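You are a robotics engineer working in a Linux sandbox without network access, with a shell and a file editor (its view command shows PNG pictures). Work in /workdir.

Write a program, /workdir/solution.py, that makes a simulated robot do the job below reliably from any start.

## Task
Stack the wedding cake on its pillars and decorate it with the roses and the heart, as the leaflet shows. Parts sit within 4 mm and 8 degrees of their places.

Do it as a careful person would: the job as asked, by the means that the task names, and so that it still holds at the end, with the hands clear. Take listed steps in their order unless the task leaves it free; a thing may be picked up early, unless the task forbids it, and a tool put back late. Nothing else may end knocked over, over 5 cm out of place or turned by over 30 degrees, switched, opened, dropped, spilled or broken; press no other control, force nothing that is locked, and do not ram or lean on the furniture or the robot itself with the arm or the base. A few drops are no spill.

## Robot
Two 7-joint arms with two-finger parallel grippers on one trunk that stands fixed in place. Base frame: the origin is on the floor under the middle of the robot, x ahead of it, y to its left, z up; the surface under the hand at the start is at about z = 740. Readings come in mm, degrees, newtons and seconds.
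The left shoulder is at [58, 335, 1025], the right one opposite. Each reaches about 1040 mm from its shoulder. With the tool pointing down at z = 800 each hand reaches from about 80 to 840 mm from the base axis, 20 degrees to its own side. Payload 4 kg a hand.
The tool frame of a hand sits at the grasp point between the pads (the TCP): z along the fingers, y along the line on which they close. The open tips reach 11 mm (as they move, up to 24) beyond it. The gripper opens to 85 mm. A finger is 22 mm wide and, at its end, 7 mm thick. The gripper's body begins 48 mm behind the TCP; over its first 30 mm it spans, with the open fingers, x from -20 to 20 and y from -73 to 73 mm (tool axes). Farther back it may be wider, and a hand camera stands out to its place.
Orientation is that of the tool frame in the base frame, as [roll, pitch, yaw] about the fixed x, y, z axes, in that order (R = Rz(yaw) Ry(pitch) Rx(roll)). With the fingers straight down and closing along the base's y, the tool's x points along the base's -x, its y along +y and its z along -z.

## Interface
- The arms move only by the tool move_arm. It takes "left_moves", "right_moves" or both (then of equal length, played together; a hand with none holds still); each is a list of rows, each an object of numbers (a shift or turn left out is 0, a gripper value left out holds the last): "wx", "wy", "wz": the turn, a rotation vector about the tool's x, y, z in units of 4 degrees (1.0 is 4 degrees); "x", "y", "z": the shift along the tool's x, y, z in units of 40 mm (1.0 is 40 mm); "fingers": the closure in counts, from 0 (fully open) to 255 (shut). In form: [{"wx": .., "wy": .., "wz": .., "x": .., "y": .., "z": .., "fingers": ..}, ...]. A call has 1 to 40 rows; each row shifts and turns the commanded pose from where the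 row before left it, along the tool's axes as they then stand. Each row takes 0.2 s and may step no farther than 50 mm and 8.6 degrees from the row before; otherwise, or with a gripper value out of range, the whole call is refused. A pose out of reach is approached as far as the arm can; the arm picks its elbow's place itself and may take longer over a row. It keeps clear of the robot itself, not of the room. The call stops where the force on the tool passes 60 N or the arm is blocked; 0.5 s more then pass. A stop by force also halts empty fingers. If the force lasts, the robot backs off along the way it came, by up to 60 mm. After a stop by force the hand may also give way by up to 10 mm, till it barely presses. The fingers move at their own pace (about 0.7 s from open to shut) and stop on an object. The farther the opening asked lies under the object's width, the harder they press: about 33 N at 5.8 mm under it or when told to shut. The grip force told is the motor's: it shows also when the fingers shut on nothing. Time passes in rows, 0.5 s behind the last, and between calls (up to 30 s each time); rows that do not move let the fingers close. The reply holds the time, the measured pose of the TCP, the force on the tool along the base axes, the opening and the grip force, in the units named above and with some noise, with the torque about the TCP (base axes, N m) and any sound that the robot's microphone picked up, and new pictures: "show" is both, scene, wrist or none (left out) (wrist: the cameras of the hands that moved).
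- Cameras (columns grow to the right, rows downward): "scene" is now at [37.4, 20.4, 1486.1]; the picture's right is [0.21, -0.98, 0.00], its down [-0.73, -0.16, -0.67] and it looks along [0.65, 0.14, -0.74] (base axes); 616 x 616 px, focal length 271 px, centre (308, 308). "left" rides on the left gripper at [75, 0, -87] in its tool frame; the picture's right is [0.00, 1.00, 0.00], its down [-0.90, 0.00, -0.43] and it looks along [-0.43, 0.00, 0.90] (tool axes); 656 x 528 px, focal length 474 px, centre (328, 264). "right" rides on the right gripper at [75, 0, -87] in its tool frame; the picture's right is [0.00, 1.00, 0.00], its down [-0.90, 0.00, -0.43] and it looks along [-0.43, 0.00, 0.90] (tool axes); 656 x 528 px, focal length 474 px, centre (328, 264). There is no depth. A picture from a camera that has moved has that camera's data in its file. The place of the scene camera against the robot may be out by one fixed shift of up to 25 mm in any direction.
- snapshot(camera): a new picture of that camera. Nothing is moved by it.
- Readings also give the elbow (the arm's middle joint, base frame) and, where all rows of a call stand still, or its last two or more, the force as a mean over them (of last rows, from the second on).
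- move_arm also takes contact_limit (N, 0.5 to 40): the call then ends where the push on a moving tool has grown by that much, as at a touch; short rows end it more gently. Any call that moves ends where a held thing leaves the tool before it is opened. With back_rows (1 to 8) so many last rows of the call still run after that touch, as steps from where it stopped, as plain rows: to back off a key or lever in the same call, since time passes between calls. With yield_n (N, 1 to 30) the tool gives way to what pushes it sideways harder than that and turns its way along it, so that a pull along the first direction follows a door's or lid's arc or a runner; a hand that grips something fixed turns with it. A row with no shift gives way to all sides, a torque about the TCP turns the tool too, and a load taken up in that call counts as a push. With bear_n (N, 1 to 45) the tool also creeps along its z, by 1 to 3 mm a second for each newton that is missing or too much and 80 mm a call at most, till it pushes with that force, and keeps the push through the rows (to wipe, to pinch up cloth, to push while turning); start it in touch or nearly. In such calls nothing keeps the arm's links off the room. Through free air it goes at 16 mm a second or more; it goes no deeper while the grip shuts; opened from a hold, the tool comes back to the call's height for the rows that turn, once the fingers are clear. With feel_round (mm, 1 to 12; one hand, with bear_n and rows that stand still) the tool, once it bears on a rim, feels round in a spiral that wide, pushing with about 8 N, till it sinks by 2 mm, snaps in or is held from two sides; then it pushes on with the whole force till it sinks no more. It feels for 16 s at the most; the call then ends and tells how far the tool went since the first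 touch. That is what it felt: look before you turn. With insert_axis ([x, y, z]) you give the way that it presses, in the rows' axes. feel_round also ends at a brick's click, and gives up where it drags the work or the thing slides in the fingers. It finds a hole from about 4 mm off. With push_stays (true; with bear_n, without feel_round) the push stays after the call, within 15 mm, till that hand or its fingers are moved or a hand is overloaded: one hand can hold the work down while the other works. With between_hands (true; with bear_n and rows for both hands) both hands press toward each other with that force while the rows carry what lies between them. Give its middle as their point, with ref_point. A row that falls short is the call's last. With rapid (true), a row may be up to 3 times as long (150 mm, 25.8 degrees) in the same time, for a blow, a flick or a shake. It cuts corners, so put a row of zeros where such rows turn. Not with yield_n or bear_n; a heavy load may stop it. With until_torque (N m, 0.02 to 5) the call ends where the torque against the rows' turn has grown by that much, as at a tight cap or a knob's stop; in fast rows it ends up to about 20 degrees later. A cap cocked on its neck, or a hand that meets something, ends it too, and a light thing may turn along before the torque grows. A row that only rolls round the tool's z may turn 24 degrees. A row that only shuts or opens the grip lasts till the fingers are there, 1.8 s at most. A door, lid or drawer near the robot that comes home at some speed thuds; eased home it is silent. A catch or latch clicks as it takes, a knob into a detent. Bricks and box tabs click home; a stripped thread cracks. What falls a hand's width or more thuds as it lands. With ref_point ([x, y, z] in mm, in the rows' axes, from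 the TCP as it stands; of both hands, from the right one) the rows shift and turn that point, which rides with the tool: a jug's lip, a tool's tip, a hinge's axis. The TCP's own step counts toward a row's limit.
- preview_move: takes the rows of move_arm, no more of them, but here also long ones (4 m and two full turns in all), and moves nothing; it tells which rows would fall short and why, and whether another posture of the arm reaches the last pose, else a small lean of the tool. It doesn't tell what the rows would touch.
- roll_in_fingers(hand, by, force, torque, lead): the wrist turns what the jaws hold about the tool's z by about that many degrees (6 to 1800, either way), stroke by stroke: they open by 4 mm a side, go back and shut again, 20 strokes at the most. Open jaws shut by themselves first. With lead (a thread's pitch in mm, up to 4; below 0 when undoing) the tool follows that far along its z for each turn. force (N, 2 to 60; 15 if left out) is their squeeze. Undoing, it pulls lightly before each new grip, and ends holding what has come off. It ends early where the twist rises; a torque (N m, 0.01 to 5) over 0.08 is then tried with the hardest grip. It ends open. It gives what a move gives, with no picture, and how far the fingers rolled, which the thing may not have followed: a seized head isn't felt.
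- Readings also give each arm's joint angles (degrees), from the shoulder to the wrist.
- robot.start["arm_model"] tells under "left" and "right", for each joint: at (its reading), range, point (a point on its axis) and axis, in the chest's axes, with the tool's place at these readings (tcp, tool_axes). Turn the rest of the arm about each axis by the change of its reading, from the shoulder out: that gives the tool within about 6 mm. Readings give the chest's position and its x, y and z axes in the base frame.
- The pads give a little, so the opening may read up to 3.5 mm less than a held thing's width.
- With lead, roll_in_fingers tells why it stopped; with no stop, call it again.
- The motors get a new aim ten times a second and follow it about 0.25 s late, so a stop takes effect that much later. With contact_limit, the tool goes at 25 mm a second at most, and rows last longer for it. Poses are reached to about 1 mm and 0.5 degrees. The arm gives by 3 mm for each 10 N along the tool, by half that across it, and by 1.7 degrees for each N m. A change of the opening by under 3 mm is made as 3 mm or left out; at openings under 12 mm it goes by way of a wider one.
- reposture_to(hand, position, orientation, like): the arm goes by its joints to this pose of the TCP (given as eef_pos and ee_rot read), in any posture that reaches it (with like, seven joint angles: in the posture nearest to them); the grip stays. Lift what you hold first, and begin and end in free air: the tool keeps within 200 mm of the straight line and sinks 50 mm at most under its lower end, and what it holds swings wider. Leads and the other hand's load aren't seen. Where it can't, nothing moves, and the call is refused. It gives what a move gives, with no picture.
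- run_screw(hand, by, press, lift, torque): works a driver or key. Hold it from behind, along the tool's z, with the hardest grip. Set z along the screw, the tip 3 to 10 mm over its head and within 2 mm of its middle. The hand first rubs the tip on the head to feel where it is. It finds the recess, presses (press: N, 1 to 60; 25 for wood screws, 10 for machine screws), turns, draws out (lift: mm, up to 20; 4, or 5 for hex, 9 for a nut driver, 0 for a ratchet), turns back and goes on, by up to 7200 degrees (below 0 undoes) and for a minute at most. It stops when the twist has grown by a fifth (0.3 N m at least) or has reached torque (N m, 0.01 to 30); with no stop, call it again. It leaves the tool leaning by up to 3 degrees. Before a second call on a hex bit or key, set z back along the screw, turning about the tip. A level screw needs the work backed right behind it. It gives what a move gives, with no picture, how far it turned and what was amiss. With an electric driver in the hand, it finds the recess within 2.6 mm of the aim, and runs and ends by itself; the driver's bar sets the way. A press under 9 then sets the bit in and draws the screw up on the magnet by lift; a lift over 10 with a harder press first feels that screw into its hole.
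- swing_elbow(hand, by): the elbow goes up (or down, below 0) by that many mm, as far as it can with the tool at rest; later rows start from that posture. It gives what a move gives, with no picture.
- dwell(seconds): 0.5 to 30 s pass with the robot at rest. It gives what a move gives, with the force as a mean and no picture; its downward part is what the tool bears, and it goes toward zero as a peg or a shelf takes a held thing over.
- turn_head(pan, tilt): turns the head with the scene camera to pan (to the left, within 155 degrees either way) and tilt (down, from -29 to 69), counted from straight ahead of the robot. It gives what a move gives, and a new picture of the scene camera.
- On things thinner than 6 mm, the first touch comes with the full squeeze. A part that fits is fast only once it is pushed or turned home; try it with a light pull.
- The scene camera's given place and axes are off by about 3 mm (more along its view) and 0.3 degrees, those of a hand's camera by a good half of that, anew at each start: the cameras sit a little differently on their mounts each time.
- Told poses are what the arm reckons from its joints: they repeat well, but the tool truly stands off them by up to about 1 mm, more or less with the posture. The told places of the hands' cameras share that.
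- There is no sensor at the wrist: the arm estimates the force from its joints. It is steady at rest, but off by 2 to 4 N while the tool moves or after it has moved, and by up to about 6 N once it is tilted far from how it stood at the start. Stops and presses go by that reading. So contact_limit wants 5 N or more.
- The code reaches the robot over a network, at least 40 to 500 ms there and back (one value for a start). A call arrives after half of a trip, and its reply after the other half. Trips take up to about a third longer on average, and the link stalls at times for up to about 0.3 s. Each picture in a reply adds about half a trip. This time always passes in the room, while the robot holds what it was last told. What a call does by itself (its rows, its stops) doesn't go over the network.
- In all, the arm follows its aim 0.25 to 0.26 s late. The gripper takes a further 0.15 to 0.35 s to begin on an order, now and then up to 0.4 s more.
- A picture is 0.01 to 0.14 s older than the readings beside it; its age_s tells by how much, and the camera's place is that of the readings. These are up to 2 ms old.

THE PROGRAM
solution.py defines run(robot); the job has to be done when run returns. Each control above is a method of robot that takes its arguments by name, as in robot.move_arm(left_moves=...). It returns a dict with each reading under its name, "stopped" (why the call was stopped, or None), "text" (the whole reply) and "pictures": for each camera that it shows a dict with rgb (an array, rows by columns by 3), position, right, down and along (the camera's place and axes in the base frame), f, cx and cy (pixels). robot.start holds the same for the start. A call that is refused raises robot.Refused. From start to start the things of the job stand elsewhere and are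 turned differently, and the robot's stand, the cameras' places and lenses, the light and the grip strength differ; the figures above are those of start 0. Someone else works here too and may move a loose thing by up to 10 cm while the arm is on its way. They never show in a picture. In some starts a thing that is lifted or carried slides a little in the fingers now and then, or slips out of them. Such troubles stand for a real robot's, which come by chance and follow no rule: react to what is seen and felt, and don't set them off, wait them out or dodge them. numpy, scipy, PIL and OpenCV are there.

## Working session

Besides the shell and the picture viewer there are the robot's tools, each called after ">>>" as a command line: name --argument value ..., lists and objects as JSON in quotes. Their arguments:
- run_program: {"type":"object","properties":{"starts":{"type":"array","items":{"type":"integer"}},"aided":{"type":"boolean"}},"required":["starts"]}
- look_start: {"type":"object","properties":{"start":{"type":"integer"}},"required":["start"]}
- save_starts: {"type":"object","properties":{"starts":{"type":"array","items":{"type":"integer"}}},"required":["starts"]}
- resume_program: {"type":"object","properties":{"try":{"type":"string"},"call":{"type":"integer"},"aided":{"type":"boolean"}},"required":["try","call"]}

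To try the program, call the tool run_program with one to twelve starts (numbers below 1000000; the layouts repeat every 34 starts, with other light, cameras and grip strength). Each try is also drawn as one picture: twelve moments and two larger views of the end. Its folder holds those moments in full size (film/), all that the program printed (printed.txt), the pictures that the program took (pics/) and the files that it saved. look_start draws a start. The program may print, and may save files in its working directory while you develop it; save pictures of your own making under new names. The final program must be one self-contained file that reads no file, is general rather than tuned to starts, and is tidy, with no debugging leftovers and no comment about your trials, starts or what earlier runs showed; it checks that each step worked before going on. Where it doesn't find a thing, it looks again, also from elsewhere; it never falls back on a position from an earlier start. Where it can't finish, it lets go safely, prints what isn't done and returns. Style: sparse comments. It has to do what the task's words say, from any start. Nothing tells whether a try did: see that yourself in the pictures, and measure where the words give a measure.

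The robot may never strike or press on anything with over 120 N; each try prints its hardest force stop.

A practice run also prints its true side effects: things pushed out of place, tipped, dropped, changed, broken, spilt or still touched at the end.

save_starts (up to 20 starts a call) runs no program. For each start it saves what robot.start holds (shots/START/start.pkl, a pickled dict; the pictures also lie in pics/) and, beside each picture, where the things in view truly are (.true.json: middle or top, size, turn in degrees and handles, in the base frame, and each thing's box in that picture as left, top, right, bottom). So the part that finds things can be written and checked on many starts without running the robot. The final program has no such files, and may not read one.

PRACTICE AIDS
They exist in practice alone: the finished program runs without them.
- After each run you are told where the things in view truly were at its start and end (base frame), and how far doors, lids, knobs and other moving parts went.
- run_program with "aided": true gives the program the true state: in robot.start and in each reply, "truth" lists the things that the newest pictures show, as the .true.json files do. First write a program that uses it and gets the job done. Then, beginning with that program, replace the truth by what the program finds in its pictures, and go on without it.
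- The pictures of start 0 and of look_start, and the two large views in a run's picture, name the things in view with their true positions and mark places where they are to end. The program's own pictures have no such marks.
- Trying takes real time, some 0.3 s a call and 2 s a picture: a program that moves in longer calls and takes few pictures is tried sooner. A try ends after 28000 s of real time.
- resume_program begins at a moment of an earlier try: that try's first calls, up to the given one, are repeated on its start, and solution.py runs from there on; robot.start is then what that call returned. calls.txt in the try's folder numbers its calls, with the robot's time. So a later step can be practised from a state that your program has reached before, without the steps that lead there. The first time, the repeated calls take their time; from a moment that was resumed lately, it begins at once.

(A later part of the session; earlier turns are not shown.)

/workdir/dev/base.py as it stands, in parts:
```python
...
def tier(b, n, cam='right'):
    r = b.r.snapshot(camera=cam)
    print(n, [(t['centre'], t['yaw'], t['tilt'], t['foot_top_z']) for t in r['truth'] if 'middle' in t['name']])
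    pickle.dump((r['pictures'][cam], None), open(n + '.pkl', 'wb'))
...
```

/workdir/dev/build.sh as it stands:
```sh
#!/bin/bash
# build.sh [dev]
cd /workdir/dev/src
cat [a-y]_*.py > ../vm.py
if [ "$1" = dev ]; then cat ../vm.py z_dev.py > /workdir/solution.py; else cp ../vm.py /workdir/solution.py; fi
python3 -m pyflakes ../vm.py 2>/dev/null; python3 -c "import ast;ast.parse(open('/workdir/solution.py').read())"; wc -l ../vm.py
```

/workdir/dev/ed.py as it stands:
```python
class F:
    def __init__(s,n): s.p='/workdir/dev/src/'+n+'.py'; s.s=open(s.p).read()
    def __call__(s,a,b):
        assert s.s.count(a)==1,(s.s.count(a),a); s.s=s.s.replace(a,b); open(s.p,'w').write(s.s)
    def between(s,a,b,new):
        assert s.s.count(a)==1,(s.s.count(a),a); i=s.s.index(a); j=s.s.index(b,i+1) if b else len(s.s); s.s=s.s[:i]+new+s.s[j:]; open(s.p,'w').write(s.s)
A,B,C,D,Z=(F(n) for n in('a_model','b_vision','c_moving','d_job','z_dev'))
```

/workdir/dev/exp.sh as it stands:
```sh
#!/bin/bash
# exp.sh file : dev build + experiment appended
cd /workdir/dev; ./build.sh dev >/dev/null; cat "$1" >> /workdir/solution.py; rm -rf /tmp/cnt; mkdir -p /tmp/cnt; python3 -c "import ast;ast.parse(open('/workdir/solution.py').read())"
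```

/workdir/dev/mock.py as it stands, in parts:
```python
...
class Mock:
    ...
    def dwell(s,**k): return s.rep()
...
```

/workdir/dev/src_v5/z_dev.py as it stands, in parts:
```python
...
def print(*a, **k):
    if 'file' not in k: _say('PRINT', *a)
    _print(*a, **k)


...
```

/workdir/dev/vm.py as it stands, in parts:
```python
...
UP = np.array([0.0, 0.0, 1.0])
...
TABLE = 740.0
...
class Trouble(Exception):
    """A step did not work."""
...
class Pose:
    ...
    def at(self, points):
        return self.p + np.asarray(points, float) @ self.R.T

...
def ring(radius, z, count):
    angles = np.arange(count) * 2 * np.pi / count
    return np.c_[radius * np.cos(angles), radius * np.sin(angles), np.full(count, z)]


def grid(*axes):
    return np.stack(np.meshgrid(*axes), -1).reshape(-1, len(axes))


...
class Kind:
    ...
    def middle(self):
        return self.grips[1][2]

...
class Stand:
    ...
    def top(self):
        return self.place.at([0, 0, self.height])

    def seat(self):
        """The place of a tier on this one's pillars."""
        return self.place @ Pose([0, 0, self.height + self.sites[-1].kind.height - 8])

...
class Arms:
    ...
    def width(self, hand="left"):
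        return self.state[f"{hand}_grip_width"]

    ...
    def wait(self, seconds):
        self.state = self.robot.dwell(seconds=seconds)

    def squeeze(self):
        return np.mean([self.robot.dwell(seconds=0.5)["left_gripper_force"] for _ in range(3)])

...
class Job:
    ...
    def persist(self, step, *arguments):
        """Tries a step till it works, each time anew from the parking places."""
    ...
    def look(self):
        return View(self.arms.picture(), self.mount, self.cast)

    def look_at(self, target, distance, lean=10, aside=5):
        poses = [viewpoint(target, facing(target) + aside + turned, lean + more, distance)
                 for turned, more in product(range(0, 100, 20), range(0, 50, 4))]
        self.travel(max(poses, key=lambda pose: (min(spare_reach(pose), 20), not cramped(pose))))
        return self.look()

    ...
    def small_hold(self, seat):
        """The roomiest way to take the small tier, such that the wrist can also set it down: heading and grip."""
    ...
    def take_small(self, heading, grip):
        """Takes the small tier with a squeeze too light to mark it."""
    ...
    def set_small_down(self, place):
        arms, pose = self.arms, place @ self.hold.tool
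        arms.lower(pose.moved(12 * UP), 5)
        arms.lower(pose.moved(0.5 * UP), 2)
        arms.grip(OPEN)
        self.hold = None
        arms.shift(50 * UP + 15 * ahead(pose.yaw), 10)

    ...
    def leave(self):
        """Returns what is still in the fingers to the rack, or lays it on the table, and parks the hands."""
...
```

```bash
cd /workdir; python3 dev/summ.py runs/039_start* 2>&1 | cut -c1-220 | head -80; echo; awk '/== bring_small/{f=1} f' runs/039_start72/dev.txt | cut -c1-200 | head -70
```

```text
# runs/039_start12
    | [c3 t6] mount [2.1 0.2 1. ]
  ERR insert bottom tier -36,36 | [c257 t304]  upd bottom tier ggrrrr [654.1 177.7 740.3] 3.8 err [ 1.1 -3.3  0.3] yaw -1.2
  TILT [c313 t391]    hand middle cake tier [-2.6 15.5 48.7] tilt 3 yaw -102.0 at [431.0, 367.0, 941.0] w 85.1 0.5
  TILT [c316 t401]    hand middle cake tier [-1.7 15.7 48.4] tilt 4 yaw -86.0 at [654.0, 179.0, 940.0] w 85.1 0.4
   [c336 t435]  upd middle tier ggddddggdddd [655.1 177.6 888. ] 4.5 err [ 1.1 -2.4  1. ] yaw -0.5 tilt 0.4
  ERR bring_small | [c453 t576]  upd small tier  [694.7 361.9 740. ] -6.6 err [ -8.3 -92.1   0. ] yaw -6.6
   bring_small | [c453 t576] PRINT Trying again: the small tier is not where it was.
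  MOVED c463 bring_small small [694.7 361.9 740. ] [704.7 452.  740. ]
   bring_small | [c480 t610]    ribbon -0.4
   bring_small | [c486 t621]    ribbon -0.7
   [c496 t634]  upd small tier ggdgd [655.5 177.7 998.8] 3.8 err [ 1.5 -1.3  0.8] yaw -0.2 tilt 0.4
   insert small tier 0,0 | [c527 t677] PRINT insert small tier 0,0
   insert small tier 0,0 | [c527 t677] cpu 40.873537643000006
# runs/039_start18
    | [c3 t5] mount [1.6 0.4 0.4]
  TILT [c346 t419]    hand middle cake tier [-0.3 15.2 49.8] tilt 4 yaw -104.0 at [385.0, 393.0, 941.0] w 85.1 0.8
   [c369 t464]  upd middle tier ggddddggdddd [609.  188.7 887.7] 7.0 err [-0.  -0.3  0.7] yaw -0.0 tilt 0.0
  SLIDE insert middle tier -21,21 [-3.   0.4 23.7] | [c470 t590]    hand short pillar [-0.9  0.3 24.8] tilt 0 yaw -116.0 at [585.0, 207.0, 1009.0] w 11.5 19.2
   insert middle tier -21,21 | [c470 t590] REFIT short pillar [ 0.4  0.  -2.2] pitch [-0.   0.5  0. ]
  SLIDE insert middle tier -21,21 [-3.   0.4 23.7] | [c473 t592]    hand short pillar [-1.3  0.1 24.9] tilt 1 yaw -116.0 at [585.0, 207.0, 1011.0] w 11.5 19.1
  SLIDE insert middle tier -21,21 [-3.   0.4 23.7] | [c477 t599]    hand short pillar [-1.6  0.5 25.3] tilt 1 yaw -116.0 at [586.0, 207.0, 968.0] w 11.5 19.9
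   bring_small | [c503 t631]    ribbon 1.1
   bring_small | [c509 t642]    ribbon 1.1
   [c519 t656]  upd small tier ggdgd [608.1 188.8 998.6] 6.2 err [ 0.1 -0.2  0.6] yaw 0.2 tilt 0.3
   insert small tier 0,0 | [c550 t699] PRINT insert small tier 0,0
   insert small tier 0,0 | [c550 t699] cpu 41.51885843
# runs/039_start53
    | [c3 t6] mount [0.4 2.6 1.1]
  TILT [c313 t518]    hand middle cake tier [ 1.7 16.3 49.8] tilt 5 yaw -89.0 at [440.0, 355.0, 942.0] w 85.0 0.3
  TILT [c316 t529]    hand middle cake tier [ 1.2 16.3 51.5] tilt 4 yaw -87.0 at [663.0, 167.0, 941.0] w 85.0 0.1
   [c336 t572]  upd middle tier ggddddggdddd [661.3 167.2 886.7] 3.1 err [ 0.3  0.2 -0.3] yaw 0.1 tilt 0.2
   bring_small | [c467 t789]    ribbon 0.8
   bring_small | [c473 t801]    ribbon 0.6
   [c483 t819]  upd small tier ggdgd [662.1 167.7 997.3] 2.6 err [ 1.1  0.7 -0.7] yaw -0.4 tilt 0.7
   insert small tier 0,0 | [c514 t876] PRINT insert small tier 0,0
   insert small tier 0,0 | [c514 t876] cpu 43.280176477999994
# runs/039_start70
    | [c3 t7] mount [-0.9  0.5 -1.8]
  TILT [c313 t425]    hand middle cake tier [-1.5 14.8 50.4] tilt 5 yaw -110.0 at [403.0, 352.0, 940.0] w 85.2 0.4
  TILT [c315 t434]    hand middle cake tier [-1.7 14.7 50.5] tilt 4 yaw -88.0 at [614.0, 196.0, 940.0] w 85.2 0.1
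   [c335 t471]  upd middle tier ggddddggdddd [616.9 195.9 887.1] 1.7 err [ 0.9 -0.1  0.1] yaw -0.3 tilt 0.2
  MOVED c341 take short pillar rack [632.2 -60.9 740.5] [629.3 -55.7 740.9]
  ERR take short pillar | [c341 t477]  upd rack dddd [629.3 -55.7 740.9] -9.4 err [-2.   3.3]
   take short pillar | [c341 t477] PRINT Trying again: the rack is not where it was.
  MOVED c348 take short pillar rack [629.3 -55.7 740.9] [632.  -60.9 740.4]
  SLIDE insert middle tier 21,21 [-1.9  0.  22.2] | [c389 t542]    hand short pillar [-1.   0.7 23.8] tilt 0 yaw -83.0 at [549.0, 231.0, 1045.0] w 11.5 17.3
   insert middle tier 21,21 | [c389 t542] REFIT short pillar [ 0.8 -0.  -2. ] pitch [0.  0.3 0. ]
   bring_small | [c476 t661]    ribbon 0.1
   bring_small | [c482 t671]    ribbon -0.2
   [c492 t686]  upd small tier ggdgd [616.9 196.4 998.1] 2.2 err [0.9 0.4 0.1] yaw 0.2 tilt 0.8
   insert small tier 0,0 | [c523 t733] PRINT insert small tier 0,0
   insert small tier 0,0 | [c523 t733] cpu 39.333493112
# runs/039_start71
    | [c3 t6] mount [0.  2.1 0.1]
  MOVED c24  small [699.  427.7 740. ] [700.2 417.8 740. ]
  ERR  | [c24 t31]  upd small tier g [700.2 417.8 740. ] 0.0 err [  2.2 -10.2   0. ] yaw -23.0
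  ERR  | [c27 t34]  upd small tier g [700.6 417.9 740. ] -0.0 err [  2.6 -10.1   0. ] yaw -23.0
  MOVED c30  small [700.6 417.9 740. ] [698.4 428.7 740. ]
  TILT [c319 t471]    hand middle cake tier [-1.1 15.8 51.1] tilt 3 yaw -63.0 at [370.0, 390.0, 941.0] w 85.2 0.5
   [c342 t521]  upd middle tier ggddddggdddd [595.9 175.8 886.8] 4.0 err [-0.1  0.8 -0.2] yaw -0.0 tilt 0.1
   bring_small | [c473 t716]    ribbon 1.1
   bring_small | [c475 t725] STOP stopped in row 35 (left hand): the held thing left the tool; the commanded pose is now the measured one F [-0.9, -1.1, -0.4] w 48.0
   bring_small | [c480 t730]    ribbon -3.2
   [c490 t746]  upd small tier ggdgd [595.  175.6 997.7] 3.9 err [ 0.   0.6 -0.3] yaw -0.1 tilt 0.4
   insert small tier 0,0 | [c521 t797] PRINT insert small tier 0,0
   insert small tier 0,0 | [c521 t797] cpu 41.07245159
# runs/039_start72
    | [c3 t7] mount [-0.2 -2.1  0.3]
  TILT [c313 t413]    hand middle cake tier [ 0.2 15.8 49.3] tilt 3 yaw -92.0 at [450.0, 360.0, 941.0] w 85.1 0.2
   [c335 t457]  upd middle tier ggddddggdddd [661.5 196.3 887. ] 3.9 err [-1.5 -0.7 -0. ] yaw -0.1 tilt 0.2
   bring_small | [c466 t630]    ribbon 2.1
   bring_small | [c466 t630] HOLE SHOWS False
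   bring_small | [c475 t643] PRINT Trying again: the small tier was not carried to its place.
   bring_small | [c499 t676] STOP stopped in row 1 (left hand): the held thing left the tool; the commanded pose is now the measured one F [-1.1, -0.8, 0.3] w 48.5
   bring_small | [c502 t680]    ribbon 2.1
   bring_small | [c502 t680] HOLE SHOWS False
   bring_small | [c511 t694] PRINT Trying again: the small tier was not carried to its place.
   bring_small | [c537 t729] STOP stopped in row 1 (left hand): the held thing left the tool; the commanded pose is now the measured one F [-1.2, -1.5, -0.9] w 48.1
   bring_small | [c539 t731]    ribbon 1.6

[c443 t600] == bring_small 
[c446 t602]  upd middle tier gg [661.4 196.8 887.2] 3.9 err [-1.6 -0.2  0.2] yaw -0.1 
[c449 t606]  upd small tier gd [704.8 382.3 740. ] -6.7 err [-0.2 -0.7 -0. ] yaw 0.3 
[c452 t608]  upd small tier gd [704.8 382.7 740. ] -6.6 err [-0.2 -0.3  0. ] yaw 0.4 
[c454 t611]  upd small tier gd [704.5 382.7 740. ] -6.4 err [-0.5 -0.3 -0. ] yaw 0.6 
[c460 t619]    hand small cake tier [-29.7   0.2  16. ] tilt 0 yaw -97.0 at [705.0, 383.0, 769.0] w 85.1 0.1
[c466 t630]    hand small cake tier [-0.5  0.1 12.1] tilt 0 yaw -96.0 at [706.0, 383.0, 793.0] w 46.7 1.9
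[c466 t630]    ribbon 2.1
[c466 t630] HOLE SHOWS False
[c475 t643] PRINT Trying again: the small tier was not carried to its place.
[c479 t649] == bring_small 
[c482 t652]  upd middle tier gg [661.6 196.7 887.2] 4.0 err [-1.4 -0.3  0.2] yaw 0.0 
[c485 t655]  upd small tier gd [704.6 381.8 740. ] -6.2 err [-0.4 -0.2 -0. ] yaw 0.8 
[c488 t657]  upd small tier gd [704.4 382.  740. ] -6.1 err [-0.6  0.  -0. ] yaw 0.9 
[c490 t660]  upd small tier gd [704.2 382.  739.9] -6.0 err [-0.8  0.  -0.1] yaw 1.0 
[c496 t669]    hand small cake tier [-30.3  -0.2  16.3] tilt 0 yaw -97.0 at [705.0, 382.0, 769.0] w 85.1 0.1
[c499 t676] STOP stopped in row 1 (left hand): the held thing left the tool; the commanded pose is now the measured one F [-1.1, -0.8, 0.3] w 48.5
[c502 t680]    hand small cake tier [-0.4  0.2 12. ] tilt 0 yaw -97.0 at [705.0, 382.0, 793.0] w 47.7 1.4
[c502 t680]    ribbon 2.1
[c502 t680] HOLE SHOWS False
[c511 t694] PRINT Trying again: the small tier was not carried to its place.
[c515 t700] == bring_small 
[c518 t703]  upd middle tier gg [661.7 196.4 887.2] 4.0 err [-1.3 -0.6  0.2] yaw -0.0 
[c521 t706]  upd small tier gd [705.4 381.7 740. ] -6.6 err [-0.6 -0.3  0. ] yaw 1.4 
[c524 t709]  upd small tier gd [705.5 382.2 740. ] -6.7 err [-0.5  0.2  0. ] yaw 1.3 
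[c526 t712]  upd small tier gd [705.6 382.3 740. ] -6.6 err [-0.4  0.3  0. ] yaw 1.4 
[c532 t720]    hand small cake tier [-29.4  -0.7  16.6] tilt 0 yaw -98.0 at [706.0, 382.0, 769.0] w 85.1 0.1
[c537 t729] STOP stopped in row 1 (left hand): the held thing left the tool; the commanded pose is now the measured one F [-1.2, -1.5, -0.9] w 48.1
[c539 t731]    hand small cake tier [-0.8  0.1 10.9] tilt 0 yaw -98.0 at [707.0, 383.0, 793.0] w 48.1 0.7
[c539 t731]    ribbon 1.6
[c542 t738]    hand small cake tier [-0.3  0.4 10.7] tilt 0 yaw -88.0 at [620.0, 182.0, 1057.0] w 48.1 0.9
[c545 t740]    hand small cake tier [-0.4  0.1 11.6] tilt 0 yaw -88.0 at [662.0, 197.0, 1056.0] w 48.1 1.0
[c545 t740]    ribbon 0.1
[c549 t749] == seated small tier 
[c555 t754]  upd small tier ggdgd [661.7 197.4 997.6] 3.2 err [-0.3  0.4 -0.4] yaw 1.2 tilt 0.6
[c555 t754] == take heart
[c558 t758]  upd rack dddddddddddd [535.1 -84.5 739.9] -20.9  
[c561 t760]  upd rack ddddddd [535.1 -84.5 739.5] -20.9  
[c568 t772]  upd rack dddddddddd [535.  -84.4 739.6] -21.0  
[c569 t772] == insert small tier 0,0
[c572 t777]  upd small tier gd [661.  196.6 998.1] 3.1 err [-1.  -0.4  0.1] yaw 1.1 
[c575 t781]  upd small tier gd [661.4 196.7 998.2] 3.0 err [-0.6 -0.3  0.2] yaw 1.0 
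[c586 t801] PRINT insert small tier 0,0
[c586 t801] cpu 42.426112972
```

```bash
cd /workdir; cat dev/e4.py dev/e5.py | head -90; for r in runs/03[3-4]_start53; do echo "--- $r"; head -40 $r/printed.txt | cut -c1-200; done
```

```text
def _exp(robot):
    job = Job(robot); arms = job.arms
    arms.state = robot.dwell(seconds=0.5)
    tier = job.small
    tier.place = upright([713.5, 400.3, 740], -9)
    def st():
        job.look()
        t = [t for t in _D['truth'] if 'small' in t['name']]
        arms.wait(0.5)
        print(arms.pose().p, '%.1f/%.1f' % (arms.width(), arms.state['left_gripper_force']), arms.state['stopped'], t and (t[0]['centre'], t[0]['tilt'], t[0]['yaw'], arms.pose().inverse().at(t[0]['centre'])))
    G = Pose([0, 0, 37], leaning(0, 0))
    def gripping(back, up): return upright(tier.place.p, 14) @ Pose([-back, 0, up]) @ G
    arms.go(gripping(0, 60), 15, opening=OPEN); st()
    arms.go(gripping(0, 0), 8); st()
    for w in (48, 45, 42):
        arms.grip(w); arms.wait(1); st()
        if arms.squeeze() > 2.7: break
    for k in range(6):
        print(arms.send({'left': line(arms.pose(), arms.pose().moved([-10, 0, 55]), 15)}, None, {}), arms.state['left_force'])
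        st()
    for k in range(4):
        print(arms.send({'left': line(arms.pose(), arms.pose().moved([-10, -40, 0]), 15)}, None, {}))
        st()
_run = _exp


def _exp(robot):
    global SMALL_WIDTH
    job = Job(robot); arms = job.arms
    arms.state = robot.dwell(seconds=0.5)
    job.small.place = upright([713.5, 400.3, 740], -9)
    job.bottom.place = upright([661, 169, 740], 3)
    job.middle.place = upright([661, 168.5, 887], 3); job.middle.level = 887
    job.rack.place = upright([589, -59, 740], -7) @ Pose([26, -50, 0])
    for s in job.bottom.sites + job.middle.sites: s.filled = True
    for s in job.rack.sites: s.filled = s.kind is HEART
    job.calibrate()
    seat = job.middle.seat
    # first off by some mm, to see the tier set right again
    job.middle.seat = lambda: seat() @ Pose([4, 3, 0])
    job.bring_small()
    job.middle.seat = seat
    job.small.place, job.small.level = seat(), seat().p[2]
    job.persist(job.stack, job.small, job.middle, job.bring_small)
    # weak grip, to see a slide corrected
    SMALL_WIDTH = 51
    with suppress(Trouble):
        job.take_small(*job.small_hold(seat()))
        arms.wait(3)
        for k in range(3): arms.shift(8 * UP, 8)
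        job.bring_small()
    SMALL_WIDTH = 47
    job.small.place = seat()
    for _, step in job.steps()[6:]: step()
    job.leave()
_run = _exp
--- runs/033_start53
[713.4 400.5 836.8] 85.0/0.1 None ([713.0, 400.0, 769.0], 0, -99.0, array([ 0.3, -0.7, 67.8]))
[713.1 400.4 777.1] 85.0/0.0 None ([713.0, 400.0, 769.0], 0, -99.0, array([ 0.2, -0.3,  8.1]))
[713.2 400.1 776.5] 48.4/2.3 None ([714.0, 400.0, 769.0], 0, -99.0, array([-0.8, -0.3,  7.5]))
[713.2 400.  776.9] 46.0/3.9 None ([714.0, 399.0, 769.0], 0, -99.0, array([-0.5, -1.2,  7.9]))
None [-0.5, -0.7, 0.4]
[703.6 400.4 832.1] 46.0/3.7 None ([704.0, 400.0, 825.0], 0, -99.0, array([-0.3, -0.5,  7.1]))
None [0.7, -0.3, 1.0]
[694.  400.5 886.8] 46.0/3.6 None ([694.0, 400.0, 879.0], 0, -99.0, array([ 0.1, -0.5,  7.8]))
None [0.2, -0.2, -0.2]
[683.5 400.5 942.7] 46.0/3.6 None ([684.0, 400.0, 935.0], 0, -99.0, array([-0.4, -0.6,  7.7]))
None [-1.4, 0.0, -0.1]
[673.5 400.4 997.4] 46.0/3.2 None ([674.0, 400.0, 990.0], 0, -99.0, array([-0.4, -0.5,  7.4]))
None [-1.2, 0.0, 0.8]
[ 663.1  400.8 1052.8] 46.0/3.4 None ([663.0, 400.0, 1045.0], 0, -99.0, array([ 0.3, -0.8,  7.8]))
None [0.1, -0.9, 0.3]
[ 653.9  400.8 1107.6] 46.0/3.5 None ([654.0, 400.0, 1100.0], 0, -99.0, array([ 0.1, -0.8,  7.6]))
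None
[ 643.8  361.4 1107.2] 46.0/3.3 None ([644.0, 361.0, 1100.0], 0, -99.0, array([-0.1, -0.4,  7.2]))
None
[ 633.5  321.4 1107.7] 46.0/3.3 None ([634.0, 321.0, 1100.0], 0, -99.0, array([-0.4, -0.5,  7.7]))
None
[ 624.1  281.5 1107.6] 46.0/3.5 None ([624.0, 281.0, 1100.0], 0, -99.0, array([ 0.2, -0.5,  7.6]))
None
[ 614.4  241.6 1107.7] 46.0/3.3 None ([615.0, 241.0, 1100.0], 0, -99.0, array([-0.4, -0.7,  7.7]))

--- runs/034_start53
Traceback (most recent call last):
  File "solution.py", line 1368, in run
    _run(_Proxy(robot))
    ~~~~^^^^^^^^^^^^^^^
  File "solution.py", line 1390, in _exp
    job.bring_small()
    ~~~~~~~~~~~~~~~^^
  File "solution.py", line 1288, in g
    r = f(self, *a, **k)
  File "solution.py", line 1214, in bring_small
    raise Trouble("the small tier was not carried to its place")
<run_path>.Trouble: the small tier was not carried to its place
bring_small 
```

```bash
cd /workdir; grep -h "hand small" runs/039_start*/dev.txt | grep -v "w 85" | cut -c1-150; grep "upd bottom" runs/039_start12/dev.txt | cut -c1-140
```

```text
[c480 t610]    hand small cake tier [ 3.3  1.5 12.1] tilt 0 yaw -90.0 at [703.0, 454.0, 793.0] w 48.1 2.2
[c483 t618]    hand small cake tier [ 1.9  1.6 12.6] tilt 0 yaw -85.0 at [613.0, 162.0, 1057.0] w 48.1 1.9
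[c486 t621]    hand small cake tier [ 2.   0.7 12.7] tilt 0 yaw -85.0 at [654.0, 177.0, 1058.0] w 48.1 2.3
[c503 t631]    hand small cake tier [ 1.3  0.4 11.7] tilt 0 yaw -61.0 at [667.0, 443.0, 793.0] w 48.1 1.8
[c506 t639]    hand small cake tier [ 0.6 -0.2 11.4] tilt 1 yaw -83.0 at [564.0, 192.0, 1057.0] w 48.1 1.6
[c509 t642]    hand small cake tier [ 1.1 -0.2 12.3] tilt 0 yaw -83.0 at [609.0, 188.0, 1057.0] w 48.1 2.5
[c461 t776]    hand small cake tier [-28.6   0.   16.3] tilt 0 yaw -99.0 at [713.0, 400.0, 769.0] w 84.6 0.0
[c467 t789]    hand small cake tier [ 1.1 -0.2 12.1] tilt 0 yaw -99.0 at [714.0, 400.0, 793.0] w 47.6 2.3
[c470 t798]    hand small cake tier [ 2.  -0.3 11.8] tilt 0 yaw -87.0 at [619.0, 149.0, 1059.0] w 47.6 2.4
[c473 t801]    hand small cake tier [ 1.3  0.  11.8] tilt 0 yaw -87.0 at [662.0, 167.0, 1058.0] w 47.6 2.1
[c476 t661]    hand small cake tier [ 2.2  0.4 13. ] tilt 0 yaw -79.0 at [733.0, 412.0, 792.0] w 48.4 1.5
[c479 t669]    hand small cake tier [ 2.2  0.3 12.5] tilt 0 yaw -88.0 at [571.0, 192.0, 1059.0] w 48.4 1.8
[c482 t671]    hand small cake tier [ 2.   0.3 12.2] tilt 0 yaw -88.0 at [616.0, 196.0, 1058.0] w 48.4 2.1
[c473 t716]    hand small cake tier [ 0.4 -1.1 11.5] tilt 0 yaw -67.0 at [699.0, 428.0, 793.0] w 48.0 2.0
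[c477 t727]    hand small cake tier [ 1.1  0.2 16.1] tilt 0 yaw -87.0 at [552.0, 179.0, 1053.0] w 48.0 1.7
[c480 t730]    hand small cake tier [ 0.9 -0.2 15.9] tilt 0 yaw -87.0 at [596.0, 174.0, 1053.0] w 48.0 2.3
[c466 t630]    hand small cake tier [-0.5  0.1 12.1] tilt 0 yaw -96.0 at [706.0, 383.0, 793.0] w 46.7 1.9
[c502 t680]    hand small cake tier [-0.4  0.2 12. ] tilt 0 yaw -97.0 at [705.0, 382.0, 793.0] w 47.7 1.4
[c539 t731]    hand small cake tier [-0.8  0.1 10.9] tilt 0 yaw -98.0 at [707.0, 383.0, 793.0] w 48.1 0.7
[c542 t738]    hand small cake tier [-0.3  0.4 10.7] tilt 0 yaw -88.0 at [620.0, 182.0, 1057.0] w 48.1 0.9
[c545 t740]    hand small cake tier [-0.4  0.1 11.6] tilt 0 yaw -88.0 at [662.0, 197.0, 1056.0] w 48.1 1.0
[c467 t817]    hand small cake tier [-0.7  0.5 12.1] tilt 0 yaw -90.0 at [714.0, 353.0, 793.0] w 48.0 2.0
[c470 t825]    hand small cake tier [ 0.1  0.1 12. ] tilt 0 yaw -89.0 at [611.0, 165.0, 1059.0] w 48.0 2.2
[c473 t829]    hand small cake tier [-0.4 -0.1 12.1] tilt 0 yaw -89.0 at [655.0, 170.0, 1058.0] w 48.0 1.8
[c512 t688]    hand small cake tier [-31.3   0.5  15.7] tilt 0 yaw -110.0 at [696.0, 444.0, 769.0] w 84.8 0.1
[c518 t698]    hand small cake tier [-0.9  0.1 12.6] tilt 0 yaw -111.0 at [696.0, 445.0, 792.0] w 47.6 2.1
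[c521 t706]    hand small cake tier [ 0.7  0.3 19.3] tilt 0 yaw -88.0 at [614.0, 174.0, 1051.0] w 47.6 2.5
[c524 t708]    hand small cake tier [ 0.7  0.1 19.7] tilt 0 yaw -88.0 at [649.0, 202.0, 1051.0] w 47.6 2.1
[c3 t6]  upd bottom tier gddddddddd [654.9 177.9 740.5] 4.7 err [ 1.9 -3.1  0.5] yaw -0.3 
[c12 t15]  upd bottom tier gddddddddd [654.6 178.6 740.6] 4.5 err [ 1.6 -2.4  0.6] yaw -0.5 
[c41 t43]  upd bottom tier ggddddd [654.3 178.9 740.9] 4.5 err [ 1.3 -2.1  0.9] yaw -0.5 
[c44 t46]  upd bottom tier ddddddd [654.1 179.3 740.7] 4.6 err [ 1.1 -1.7  0.7] yaw -0.4 
[c68 t74]  upd bottom tier rddddddd [654.1 179.  740.6] 4.6 err [ 1.1 -2.   0.6] yaw -0.4 
[c71 t76]  upd bottom tier dddd [654.  179.6 740.4] 4.6 err [ 1.  -1.4  0.4] yaw -0.4 
[c95 t104]  upd bottom tier ggrrddddd [654.5 179.1 740.1] 4.5 err [ 1.5 -1.9  0.1] yaw -0.5 
[c98 t106]  upd bottom tier rrdddd [654.1 179.2 740.1] 4.6 err [ 1.1 -1.8  0.1] yaw -0.4 
[c122 t134]  upd bottom tier ggrrdddd [654.3 178.8 740.8] 4.5 err [ 1.3 -2.2  0.8] yaw -0.5 
[c125 t136]  upd bottom tier grrdddd [654.2 179.2 740.7] 4.4 err [ 1.2 -1.8  0.7] yaw -0.6 
[c149 t164]  upd bottom tier gggrrd [654.5 178.4 740.7] 4.5 err [ 1.5 -2.6  0.7] yaw -0.5 
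[c152 t166]  upd bottom tier ggrdd [654.4 179.4 740.2] 4.8 err [ 1.4 -1.6  0.2] yaw -0.2 
[c176 t196]  upd bottom tier rrrrddd [654.2 179.  740.5] 4.5 err [ 1.2 -2.   0.5] yaw -0.5 
[c179 t199]  upd bottom tier rrdd [654.2 179.  740.4] 4.7 err [ 1.2 -2.   0.4] yaw -0.3 
[c203 t232]  upd bottom tier rrrrdd [654.4 178.9 740.3] 4.5 err [ 1.4 -2.1  0.3] yaw -0.5 
[c206 t234]  upd bottom tier rrd [654.4 179.5 740.1] 4.5 err [ 1.4 -1.5  0.1] yaw -0.5 
[c230 t268]  upd bottom tier gggrrrrrd [654.5 178.5 740.3] 4.5 err [ 1.5 -2.5  0.3] yaw -0.5 
[c233 t270]  upd bottom tier grrrrdd [654.1 179.  740.3] 4.5 err [ 1.1 -2.   0.3] yaw -0.5 
[c257 t304]  upd bottom tier ggrrrr [654.1 177.7 740.3] 3.8 err [ 1.1 -3.3  0.3] yaw -1.2 
[c260 t306]  upd bottom tier grrrrd [653.7 178.5 740.2] 3.8 err [ 0.7 -2.5  0.2] yaw -1.2 
[c270 t321]  upd bottom tier grrrr [654.4 178.3 740.2] 4.3 err [ 1.4 -2.7  0.2] yaw -0.7 
[c288 t348]  upd bottom tier grrrr [654.5 178.3 740.1] 4.3 err [ 1.5 -2.7  0.1] yaw -0.7 
```

```bash
cd /workdir; ls runs/039_start72 runs/032_start53; grep -rIl -i "dent" runs --include=*.txt --include=*.json --include=*.md | head; for r in runs/00[0-9]* runs/01[0-9]*; do echo -n "$r: "; head -c 0 $r/printed.txt; echo; done | head -0; grep -n -i "dent\|squeez\|SMALL_" dev/src_v3/*.py dev/base.py | head -20; head -30 runs/031_start53/printed.txt | cut -c1-200;  head -30 runs/032_start53/printed.txt | cut -c1-200
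```

```text
runs/032_start53:
calls.txt
dev.txt
film
film.png
log.pkl
pics
printed.txt
solution.py

runs/039_start72:
calls.txt
dev.txt
film
film.png
log.pkl
pics
printed.txt
solution.py
dev/src_v3/b_vision.py:151:def identify(views, stand, guess, others=()):
dev/src_v3/c_moving.py:108:    def squeeze(self):
dev/src_v3/d_job.py:11:SMALL_GRIP = Pose([0, 0, 12.5] - leaning(0, 15) @ [0, 0, 7.8], leaning(0, 15))
dev/src_v3/d_job.py:12:SMALL_WIDTH = 70
dev/src_v3/d_job.py:136:        place, matches = identify(views, stand, stand.place, others)
dev/src_v3/d_job.py:426:    def small_heading(self, seat):
dev/src_v3/d_job.py:433:            at_seat = upright(seat.p + 30 * UP, heading + swing) @ SMALL_GRIP
dev/src_v3/d_job.py:434:            poses = [upright(tier.place.p, heading) @ Pose([-back, 0, up]) @ SMALL_GRIP
dev/src_v3/d_job.py:443:        """Takes the small tier by its plate, with a squeeze too light to mark it."""
dev/src_v3/d_job.py:445:            return upright(tier.place.p, heading) @ Pose([-back, 0, up]) @ SMALL_GRIP
dev/src_v3/d_job.py:457:            arms.grip(SMALL_WIDTH)
dev/src_v3/d_job.py:459:            if arms.width() < SMALL_WIDTH + 2.5:
dev/src_v3/d_job.py:467:    def small_sits_well(self):
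dev/src_v3/d_job.py:473:    def set_small_down(self, place):
dev/src_v3/d_job.py:487:            self.take_small(self.small_heading(seat))
dev/src_v3/d_job.py:488:        if (self.small_sits_well() and self.carry_small(seat)
dev/src_v3/d_job.py:489:                and self.small_sits_well() and in_place(self.look(), self.middle)):
dev/src_v3/d_job.py:490:            self.set_small_down(seat)
dev/src_v3/d_job.py:491:        elif self.small_sits_well() or self.arms.squeeze() > 0.9:
dev/src_v3/d_job.py:493:                self.set_small_down(tier.place)
{'stopped': None, 't': 823.2, 'left_eef_pos': [710.9, 400.6, 784.2], 'left_ee_rot': [-179.9, 14.8, -168.6], 'left_force': [0.2, -1.2, -0.5], 'left_moment': [0.04, 0.05, -0.12], 'left_grip_width': 71.4
[710.9 400.6 784.3] 71.4/1.9 None ([715.0, 401.0, 794.0], 0, -100.0, array([-6.4, -0.4, -8.3]))
None [-0.2, -1.1, 0.7]
[700.6 400.  839.4] 71.0/2.2 None ([705.0, 400.0, 846.0], 1, -101.0, array([-5.9, -0.9, -5.3]))
None [0.9, 0.2, 0.5]
[689.5 399.6 894.2] 71.0/2.4 None ([693.0, 400.0, 901.0], 2, -101.0, array([-5.1, -0.3, -5.7]))
None [-0.7, -1.7, -0.3]
[679.6 399.7 948.7] 71.0/2.4 None ([684.0, 400.0, 956.0], 2, -101.0, array([-6.1, -0.6, -5.9]))
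None [0.0, -0.5, -1.6]
[ 668.8  399.7 1004.1] 71.0/2.5 None ([673.0, 400.0, 1011.0], 2, -101.0, array([-5.8, -0.5, -5.6]))
stopped in row 7 (left hand): the held thing left the tool; the commanded pose is now the measured one [1.1, -1.8, 0.7]
[ 659.2  398.8 1059.5] 69.8/0.0 None ([793.0, 208.0, 774.0], 107, -143.0, array([ -17.4, -213. ,  300.3]))
None
[ 649.2  379.  1059.7] 69.8/0.2 None ([793.0, 208.0, 774.0], 107, -143.0, array([ -30.6, -195.5,  303.9]))
None
[ 639.3  359.4 1059.4] 69.8/0.0 None ([793.0, 208.0, 774.0], 107, -143.0, array([ -43.8, -178.3,  307.1]))
None
[ 629.1  339.4 1059.4] 69.8/0.1 None ([793.0, 208.0, 774.0], 107, -143.0, array([ -57.3, -160.7,  310.6]))
None
[ 619.   319.  1059.6] 69.8/0.1 None ([793.0, 208.0, 774.0], 107, -143.0, array([ -70.7, -142.7,  314.3]))

[713.3 400.8 836.4] 85.0/0.1 None ([713.0, 400.0, 769.0], 0, -99.0, array([ 0.5, -1.1, 67.4]))
[713.3 399.7 777.7] 85.0/0.2 None ([713.0, 400.0, 769.0], 0, -99.0, array([0.2, 0.4, 8.7]))
[713.3 399.7 777.7] 62.4/0.1 None ([713.0, 400.0, 769.0], 0, -99.0, array([0.2, 0.4, 8.7]))
[713.3 399.7 777.7] 58.5/0.0 None ([713.0, 400.0, 769.0], 0, -99.0, array([0.2, 0.4, 8.7]))
[713.3 399.7 777.7] 55.4/0.0 None ([713.0, 400.0, 769.0], 0, -99.0, array([0.2, 0.4, 8.7]))
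[713.2 399.9 778. ] 50.7/1.2 None ([714.0, 399.0, 769.0], 0, -99.0, array([-0.6, -1. ,  9. ]))
None [-1.7, -1.0, 1.1]
[703.8 400.1 832.5] 50.7/0.6 None ([704.0, 400.0, 821.0], 0, -98.0, array([-0.2, -0.1, 11.5]))
stopped in row 1 (left hand): the held thing left the tool; the commanded pose is now the measured one [1.1, -1.8, 0.9]
[701.6 399.9 843. ] 50.7/0.6 None ([702.0, 399.0, 829.0], 0, -98.0, array([-0.2, -0.9, 14. ]))
None [0.3, 0.8, 0.8]
[692.2 400.2 898.3] 50.7/0.7 None ([692.0, 400.0, 882.0], 0, -98.0, array([ 0.2, -0.1, 16.3]))
None [0.2, 0.9, -0.4]
[681.9 399.9 953. ] 50.7/1.1 None ([682.0, 399.0, 935.0], 0, -98.0, array([ 0.1, -0.8, 18. ]))
None [0.3, -0.6, -0.2]
[ 672.3  400.5 1007.8] 50.7/1.1 None ([672.0, 400.0, 990.0], 0, -98.0, array([ 0.4, -0.4, 17.8]))
None [1.5, -0.3, -0.5]
[ 662.   400.4 1062.7] 50.7/0.6 None ([662.0, 400.0, 1044.0], 1, -98.0, array([ 0.1, -0.3, 18.7]))
None
[ 651.6  360.8 1062.4] 50.7/0.3 None ([652.0, 360.0, 1043.0], 0, -98.0, array([-0.2, -0.8, 19.4]))
None
[ 642.   320.3 1062.3] 50.7/0.5 None ([642.0, 320.0, 1041.0], 0, -98.0, array([ 0. , -0.2, 21.3]))
None
[ 631.5  280.8 1062. ] 50.7/1.0 None ([632.0, 281.0, 1037.0], 0, -98.0, array([-0.6,  0.2, 25. ]))
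None
[ 621.4  241.1 1062.1] 50.7/0.8 None ([621.0, 241.0, 1033.0], 0, -98.0, array([ 0.4,  0.1, 29.1]))
head: cannot open 'runs/002_start1/printed.txt' for reading: No such file or directory
```

```bash
cd /workdir/dev; cat > e7.py <<'E'


def _exp(robot):
    global SMALL_WIDTH
    job = Job(robot); arms = job.arms
    x = robot.start['left_eef_pos']
    T = [t for t in robot.start['truth'] if 'bottom' in t['name']][0]['centre']
    SMALL_WIDTH = {667: 45, 615: 42, 595: 38, 663: 25}[min((667, 615, 595, 663), key=lambda a: abs(a - T[0]))]
    job.persist(job.survey)
    job.take_small(*job.small_hold(job.middle.seat()))
    print(SMALL_WIDTH, arms.width(), arms.squeeze())
    arms.wait(5)
    job.look()
    job.set_small_down(job.small.place)
    for aside in (5, 60):
        job.look_at(job.small.top() - 20 * UP, 150, 35, aside)
    job.leave()
_run = _exp
E
./exp.sh e7.py
```

```text
(no output)
```

>>> run_program --starts '[0,2,3,4]' --aided true

```text
start 0: the program ran to its end; ended at 97 s after 59 calls; force stops 0; side effects: none; picture: runs/040_start0/film.png
truly, at the start (base frame, mm): bottom cake tier middle [667.0, 182.0, 781.0], turned -91.0 degrees; middle cake tier middle [586.0, 409.0, 773.0], turned -91.0 degrees; small cake tier middle [745.0, 425.0, 769.0], turned -95.0 degrees; long pillar middle [724.0, -12.0, 802.0], turned -93.0 degrees; short pillar middle [672.0, -10.0, 796.0], turned -93.0 degrees; sugar rose middle [568.0, -5.0, 781.0], turned -93.0 degrees; long pillar middle [722.0, -62.0, 802.0], turned -93.0 degrees; short pillar middle [670.0, -60.0, 796.0], turned -93.0 degrees; sugar rose middle [566.0, -55.0, 781.0], turned -93.0 degrees; long pillar middle [719.0, -112.0, 802.0], turned -93.0 degrees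; short pillar middle [667.0, -110.0, 796.0], turned -93.0 degrees; sugar rose middle [563.0, -105.0, 781.0], turned -93.0 degrees; long pillar middle [717.0, -162.0, 802.0], turned -93.0 degrees; short pillar middle [665.0, -160.0, 796.0], turned -93.0 degrees; sugar rose middle [561.0, -155.0, 781.0], turned -93.0 degrees; large sugar rose middle [619.0, -33.0, 783.0], turned -93.0 degrees
truly, at the end (base frame, mm): bottom cake tier middle [667.0, 182.0, 781.0], turned -91.0 degrees; middle cake tier middle [586.0, 409.0, 773.0], turned -91.0 degrees; small cake tier middle [746.0, 425.0, 769.0], turned -97.0 degrees; long pillar middle [724.0, -12.0, 802.0], turned -93.0 degrees; short pillar middle [672.0, -10.0, 796.0], turned -93.0 degrees; sugar rose middle [568.0, -5.0, 781.0], turned -93.0 degrees; long pillar middle [722.0, -62.0, 802.0], turned -93.0 degrees; short pillar middle [670.0, -60.0, 796.0], turned -93.0 degrees; sugar rose middle [566.0, -55.0, 781.0], turned -93.0 degrees; long pillar middle [719.0, -112.0, 802.0], turned -93.0 degrees; short pillar middle [667.0, -110.0, 796.0], turned -93.0 degrees; sugar rose middle [563.0, -105.0, 781.0], turned -93.0 degrees; long pillar middle [717.0, -162.0, 802.0], turned -93.0 degrees; short pillar middle [665.0, -160.0, 796.0], turned -93.0 degrees; sugar rose middle [561.0, -155.0, 781.0], turned -93.0 degrees; large sugar rose middle [619.0, -33.0, 783.0], turned -93.0 degrees
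45 44.7 2.5

start 2: the program ran to its end; ended at 81 s after 59 calls; force stops 0; side effects: none; picture: runs/040_start2/film.png
truly, at the start (base frame, mm): bottom cake tier middle [616.0, 196.0, 781.0], turned -88.0 degrees; middle cake tier middle [579.0, 436.0, 773.0], turned -111.0 degrees; small cake tier middle [734.0, 411.0, 769.0], turned -79.0 degrees; long pillar middle [718.0, 5.0, 802.0], turned -97.0 degrees; short pillar middle [666.0, 11.0, 796.0], turned -97.0 degrees; sugar rose middle [563.0, 24.0, 781.0], turned -97.0 degrees; long pillar middle [712.0, -45.0, 802.0], turned -97.0 degrees; short pillar middle [660.0, -39.0, 796.0], turned -97.0 degrees; sugar rose middle [557.0, -26.0, 781.0], turned -97.0 degrees; long pillar middle [706.0, -94.0, 802.0], turned -97.0 degrees; short pillar middle [654.0, -88.0, 796.0], turned -97.0 degrees; sugar rose middle [551.0, -76.0, 781.0], turned -97.0 degrees; long pillar middle [700.0, -144.0, 802.0], turned -97.0 degrees; short pillar middle [648.0, -138.0, 796.0], turned -97.0 degrees; sugar rose middle [545.0, -125.0, 781.0], turned -97.0 degrees; large sugar rose middle [612.0, -8.0, 783.0], turned -97.0 degrees
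truly, at the end (base frame, mm): bottom cake tier middle [616.0, 196.0, 781.0], turned -88.0 degrees; middle cake tier middle [579.0, 436.0, 773.0], turned -111.0 degrees; small cake tier middle [734.0, 411.0, 769.0], turned -79.0 degrees; long pillar middle [718.0, 5.0, 802.0], turned -97.0 degrees; short pillar middle [666.0, 11.0, 796.0], turned -97.0 degrees; sugar rose middle [563.0, 24.0, 781.0], turned -97.0 degrees; long pillar middle [712.0, -45.0, 802.0], turned -97.0 degrees; short pillar middle [660.0, -39.0, 796.0], turned -97.0 degrees; sugar rose middle [557.0, -26.0, 781.0], turned -97.0 degrees; long pillar middle [706.0, -94.0, 802.0], turned -97.0 degrees; short pillar middle [654.0, -88.0, 796.0], turned -97.0 degrees; sugar rose middle [551.0, -76.0, 781.0], turned -97.0 degrees; long pillar middle [700.0, -144.0, 802.0], turned -97.0 degrees; short pillar middle [648.0, -138.0, 796.0], turned -97.0 degrees; sugar rose middle [545.0, -125.0, 781.0], turned -97.0 degrees; large sugar rose middle [612.0, -8.0, 783.0], turned -97.0 degrees
42 43.7 5.833333333333333

start 3: the program ran to its end; ended at 80 s after 60 calls; force stops 0; side effects: wed upper broken; picture: runs/040_start3/film.png
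truly, at the start (base frame, mm): bottom cake tier middle [595.0, 176.0, 781.0], turned -86.0 degrees; middle cake tier middle [516.0, 426.0, 773.0], turned -66.0 degrees; small cake tier middle [698.0, 428.0, 769.0], turned -67.0 degrees; long pillar middle [674.0, -12.0, 802.0], turned -90.0 degrees; short pillar middle [622.0, -11.0, 796.0], turned -90.0 degrees; sugar rose middle [518.0, -11.0, 781.0], turned -90.0 degrees; long pillar middle [674.0, -62.0, 802.0], turned -90.0 degrees; short pillar middle [622.0, -61.0, 796.0], turned -90.0 degrees; sugar rose middle [518.0, -61.0, 781.0], turned -90.0 degrees; long pillar middle [674.0, -112.0, 802.0], turned -90.0 degrees; short pillar middle [622.0, -111.0, 796.0], turned -90.0 degrees; sugar rose middle [518.0, -111.0, 781.0], turned -90.0 degrees; long pillar middle [673.0, -162.0, 802.0], turned -90.0 degrees; short pillar middle [621.0, -161.0, 796.0], turned -90.0 degrees; sugar rose middle [517.0, -161.0, 781.0], turned -90.0 degrees; large sugar rose middle [570.0, -36.0, 783.0], turned -90.0 degrees
truly, at the end (base frame, mm): bottom cake tier middle [595.0, 176.0, 781.0], turned -86.0 degrees; middle cake tier middle [516.0, 426.0, 773.0], turned -66.0 degrees; small cake tier middle [698.0, 428.0, 769.0], turned -67.0 degrees; long pillar middle [674.0, -12.0, 802.0], turned -90.0 degrees; short pillar middle [622.0, -11.0, 796.0], turned -90.0 degrees; sugar rose middle [518.0, -11.0, 781.0], turned -90.0 degrees; long pillar middle [674.0, -62.0, 802.0], turned -90.0 degrees; short pillar middle [622.0, -61.0, 796.0], turned -90.0 degrees; sugar rose middle [518.0, -61.0, 781.0], turned -90.0 degrees; long pillar middle [674.0, -112.0, 802.0], turned -90.0 degrees; short pillar middle [622.0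, -111.0, 796.0], turned -90.0 degrees; sugar rose middle [518.0, -111.0, 781.0], turned -90.0 degrees; long pillar middle [673.0, -162.0, 802.0], turned -90.0 degrees; short pillar middle [621.0, -161.0, 796.0], turned -90.0 degrees; sugar rose middle [517.0, -161.0, 781.0], turned -90.0 degrees; large sugar rose middle [570.0, -36.0, 783.0], turned -90.0 degrees
38 38.9 2.9666666666666663

start 4: the program ran to its end; ended at 85 s after 59 calls; force stops 0; side effects: wed upper broken; picture: runs/040_start4/film.png
truly, at the start (base frame, mm): bottom cake tier middle [663.0, 198.0, 781.0], turned -85.0 degrees; middle cake tier middle [525.0, 434.0, 773.0], turned -92.0 degrees; small cake tier middle [706.0, 383.0, 769.0], turned -97.0 degrees; long pillar middle [636.0, -42.0, 802.0], turned -111.0 degrees; short pillar middle [587.0, -23.0, 796.0], turned -111.0 degrees; sugar rose middle [490.0, 14.0, 781.0], turned -111.0 degrees; long pillar middle [618.0, -89.0, 802.0], turned -111.0 degrees; short pillar middle [569.0, -70.0, 796.0], turned -111.0 degrees; sugar rose middle [472.0, -33.0, 781.0], turned -111.0 degrees; long pillar middle [600.0, -135.0, 802.0], turned -111.0 degrees; short pillar middle [551.0, -117.0, 796.0], turned -111.0 degrees; sugar rose middle [454.0, -80.0, 781.0], turned -111.0 degrees; long pillar middle [582.0, -182.0, 802.0], turned -111.0 degrees; short pillar middle [533.0, -163.0, 796.0], turned -111.0 degrees; sugar rose middle [436.0, -126.0, 781.0], turned -111.0 degrees; large sugar rose middle [530.0, -28.0, 783.0], turned -111.0 degrees
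truly, at the end (base frame, mm): bottom cake tier middle [663.0, 198.0, 781.0], turned -85.0 degrees; middle cake tier middle [525.0, 434.0, 773.0], turned -92.0 degrees; small cake tier middle [705.0, 384.0, 769.0], turned -96.0 degrees; long pillar middle [636.0, -42.0, 802.0], turned -111.0 degrees; short pillar middle [587.0, -23.0, 796.0], turned -111.0 degrees; sugar rose middle [490.0, 14.0, 781.0], turned -111.0 degrees; long pillar middle [618.0, -89.0, 802.0], turned -111.0 degrees; short pillar middle [569.0, -70.0, 796.0], turned -111.0 degrees; sugar rose middle [472.0, -33.0, 781.0], turned -111.0 degrees; long pillar middle [600.0, -135.0, 802.0], turned -111.0 degrees; short pillar middle [551.0, -117.0, 796.0], turned -111.0 degrees; sugar rose middle [454.0, -80.0, 781.0], turned -111.0 degrees; long pillar middle [582.0, -182.0, 802.0], turned -111.0 degrees; short pillar middle [533.0, -163.0, 796.0], turned -111.0 degrees; sugar rose middle [436.0, -126.0, 781.0], turned -111.0 degrees; large sugar rose middle [530.0, -28.0, 783.0], turned -111.0 degrees
25 28.4 13.700000000000001
```

```bash
cd /workdir/dev; python3 - <<'E'
from ed import *
D("SMALL_WIDTH = 47","SMALL_WIDTH = 45")
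B("np.linalg.norm(point - hole) < 2.5","np.linalg.norm(point - hole) < 3.5")
C('''    def squeeze(self):
        return np.mean([self.robot.dwell(seconds=0.5)["left_gripper_force"] for _ in range(3)])

''','')
D('''        if abs(slid) > 1.5:
''','''        if slid < -18:
            self.hold, tier.place = None, self.middle.seat()
            tier.level = tier.place.p[2]
            raise Trouble("the small tier has left the fingers")
        if abs(slid) > 3:
''')
D('''        if self.arms.squeeze() < 0.9:
            self.hold, tier.place, tier.level = None, seat, seat.p[2]
            raise Trouble("the small tier has left the fingers")
''','')
A('''        return np.vstack([-self.spike * UP, ring(self.hole, 6 - self.spike, 4), ring(self.foot, 0, 8), head, self.height * UP])''',
'''        spike = ring(self.hole, 6 - self.spike, 4)
        return np.vstack([-self.spike * UP, spike, ring(self.foot, 0, 8), head, self.height * UP])''')
B('''        points = guess.at((strokes - pivot * UP) @ R.transpose(0, 2, 1)[:, None] + pivot * UP + trials[:, None, None, :3])
''','''        turned = (strokes - pivot * UP) @ R.transpose(0, 2, 1)[:, None] + pivot * UP
        points = guess.at(turned + trials[:, None, None, :3])
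''')
D('''        for spot, aside in product(grid([380, 430], range(0, 500, 50), [TABLE + kind.lying_height]), (70, 100)):
''','''        for spot, aside in product(grid([380, 430], range(0, 500, 50), [TABLE + kind.lying_height]), (70, 100)):
''')
E
./build.sh; awk 'length>120{print FILENAME": "FNR": "$0}' src/[a-d]*.py; grep -n "def small_hangs_straight" -A48 src/d_job.py | head -70; grep -n "ribbon" /workdir/runs/039_start74/dev.txt
```

```text
1495 ../vm.py
src/d_job.py: 368:                 options.append((min(room, 90) / 10 - np.linalg.norm(spot - self.arms.pose().p) / 300, (trial, poses[0])))
546:    def small_hangs_straight(self):
547-        """Finds from its ribbon whether the held tier has slid; if so, its hole has to agree."""
548-        view, tier = self.look(), self.small
549-        slid = ribbon_shift(view, tier, view.tool @ self.hold.tool.inverse())
550-        if slid < -18:
551-            self.hold, tier.place = None, self.middle.seat()
552-            tier.level = tier.place.p[2]
553-            raise Trouble("the small tier has left the fingers")
554-        if abs(slid) > 3:
555-            tool = self.hold.tool.moved(-slid * UP)
556-            if not hole_shows(view, (view.tool @ tool.inverse()).at(tier.height * UP), HEART.hole):
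557-                return False
558-            self.hold.tool = tool
559-        return True
560-
561-    def carry_small(self, place, back=0):
562-        pose = place @ self.hold.tool
563-        return self.follow(pose.moved(30 * UP + back * ahead(pose.yaw)), "left", step=20, carried=self.small)
564-
565-    def set_small_down(self, place):
566-        arms, pose = self.arms, place @ self.hold.tool
567-        arms.lower(pose.moved(12 * UP), 5)
568-        arms.lower(pose.moved(0.5 * UP), 2)
569-        arms.grip(OPEN)
570-        self.hold = None
571-        arms.shift(50 * UP + 15 * ahead(pose.yaw), 10)
572-
573-    def bring_small(self):
574-        tier = self.small
575-        if not self.hold:
576-            for stand in (self.middle, tier) if tier.level == TABLE else ():
577-                self.locate(stand)
578-            self.take_small(*self.small_hold(self.middle.seat()))
579-        seat = self.middle.seat()
580-        if (self.small_hangs_straight() and self.carry_small(seat, 45) and in_place(self.look(), self.middle)
581-                and self.carry_small(seat) and self.small_hangs_straight()):
582-            return self.set_small_down(seat)
583-        if self.carry_small(tier.place):
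584-            self.set_small_down(tier.place)
585-        raise Trouble("the small tier was not carried to its place")
586-
587-    # The end
588-
589-    def leave(self):
590-        """Returns what is still in the fingers to the rack, or lays it on the table, and parks the hands."""
591-        self.withdraw()
592-        if self.hold and self.hold.home and self.holding(self.hold.home.kind):
593-            with suppress(*self.troubles):
594-                self.insert(self.rack, self.hold.home)
214:[c518 t698]    ribbon 1.3
217:[c524 t708]    ribbon -5.9
```

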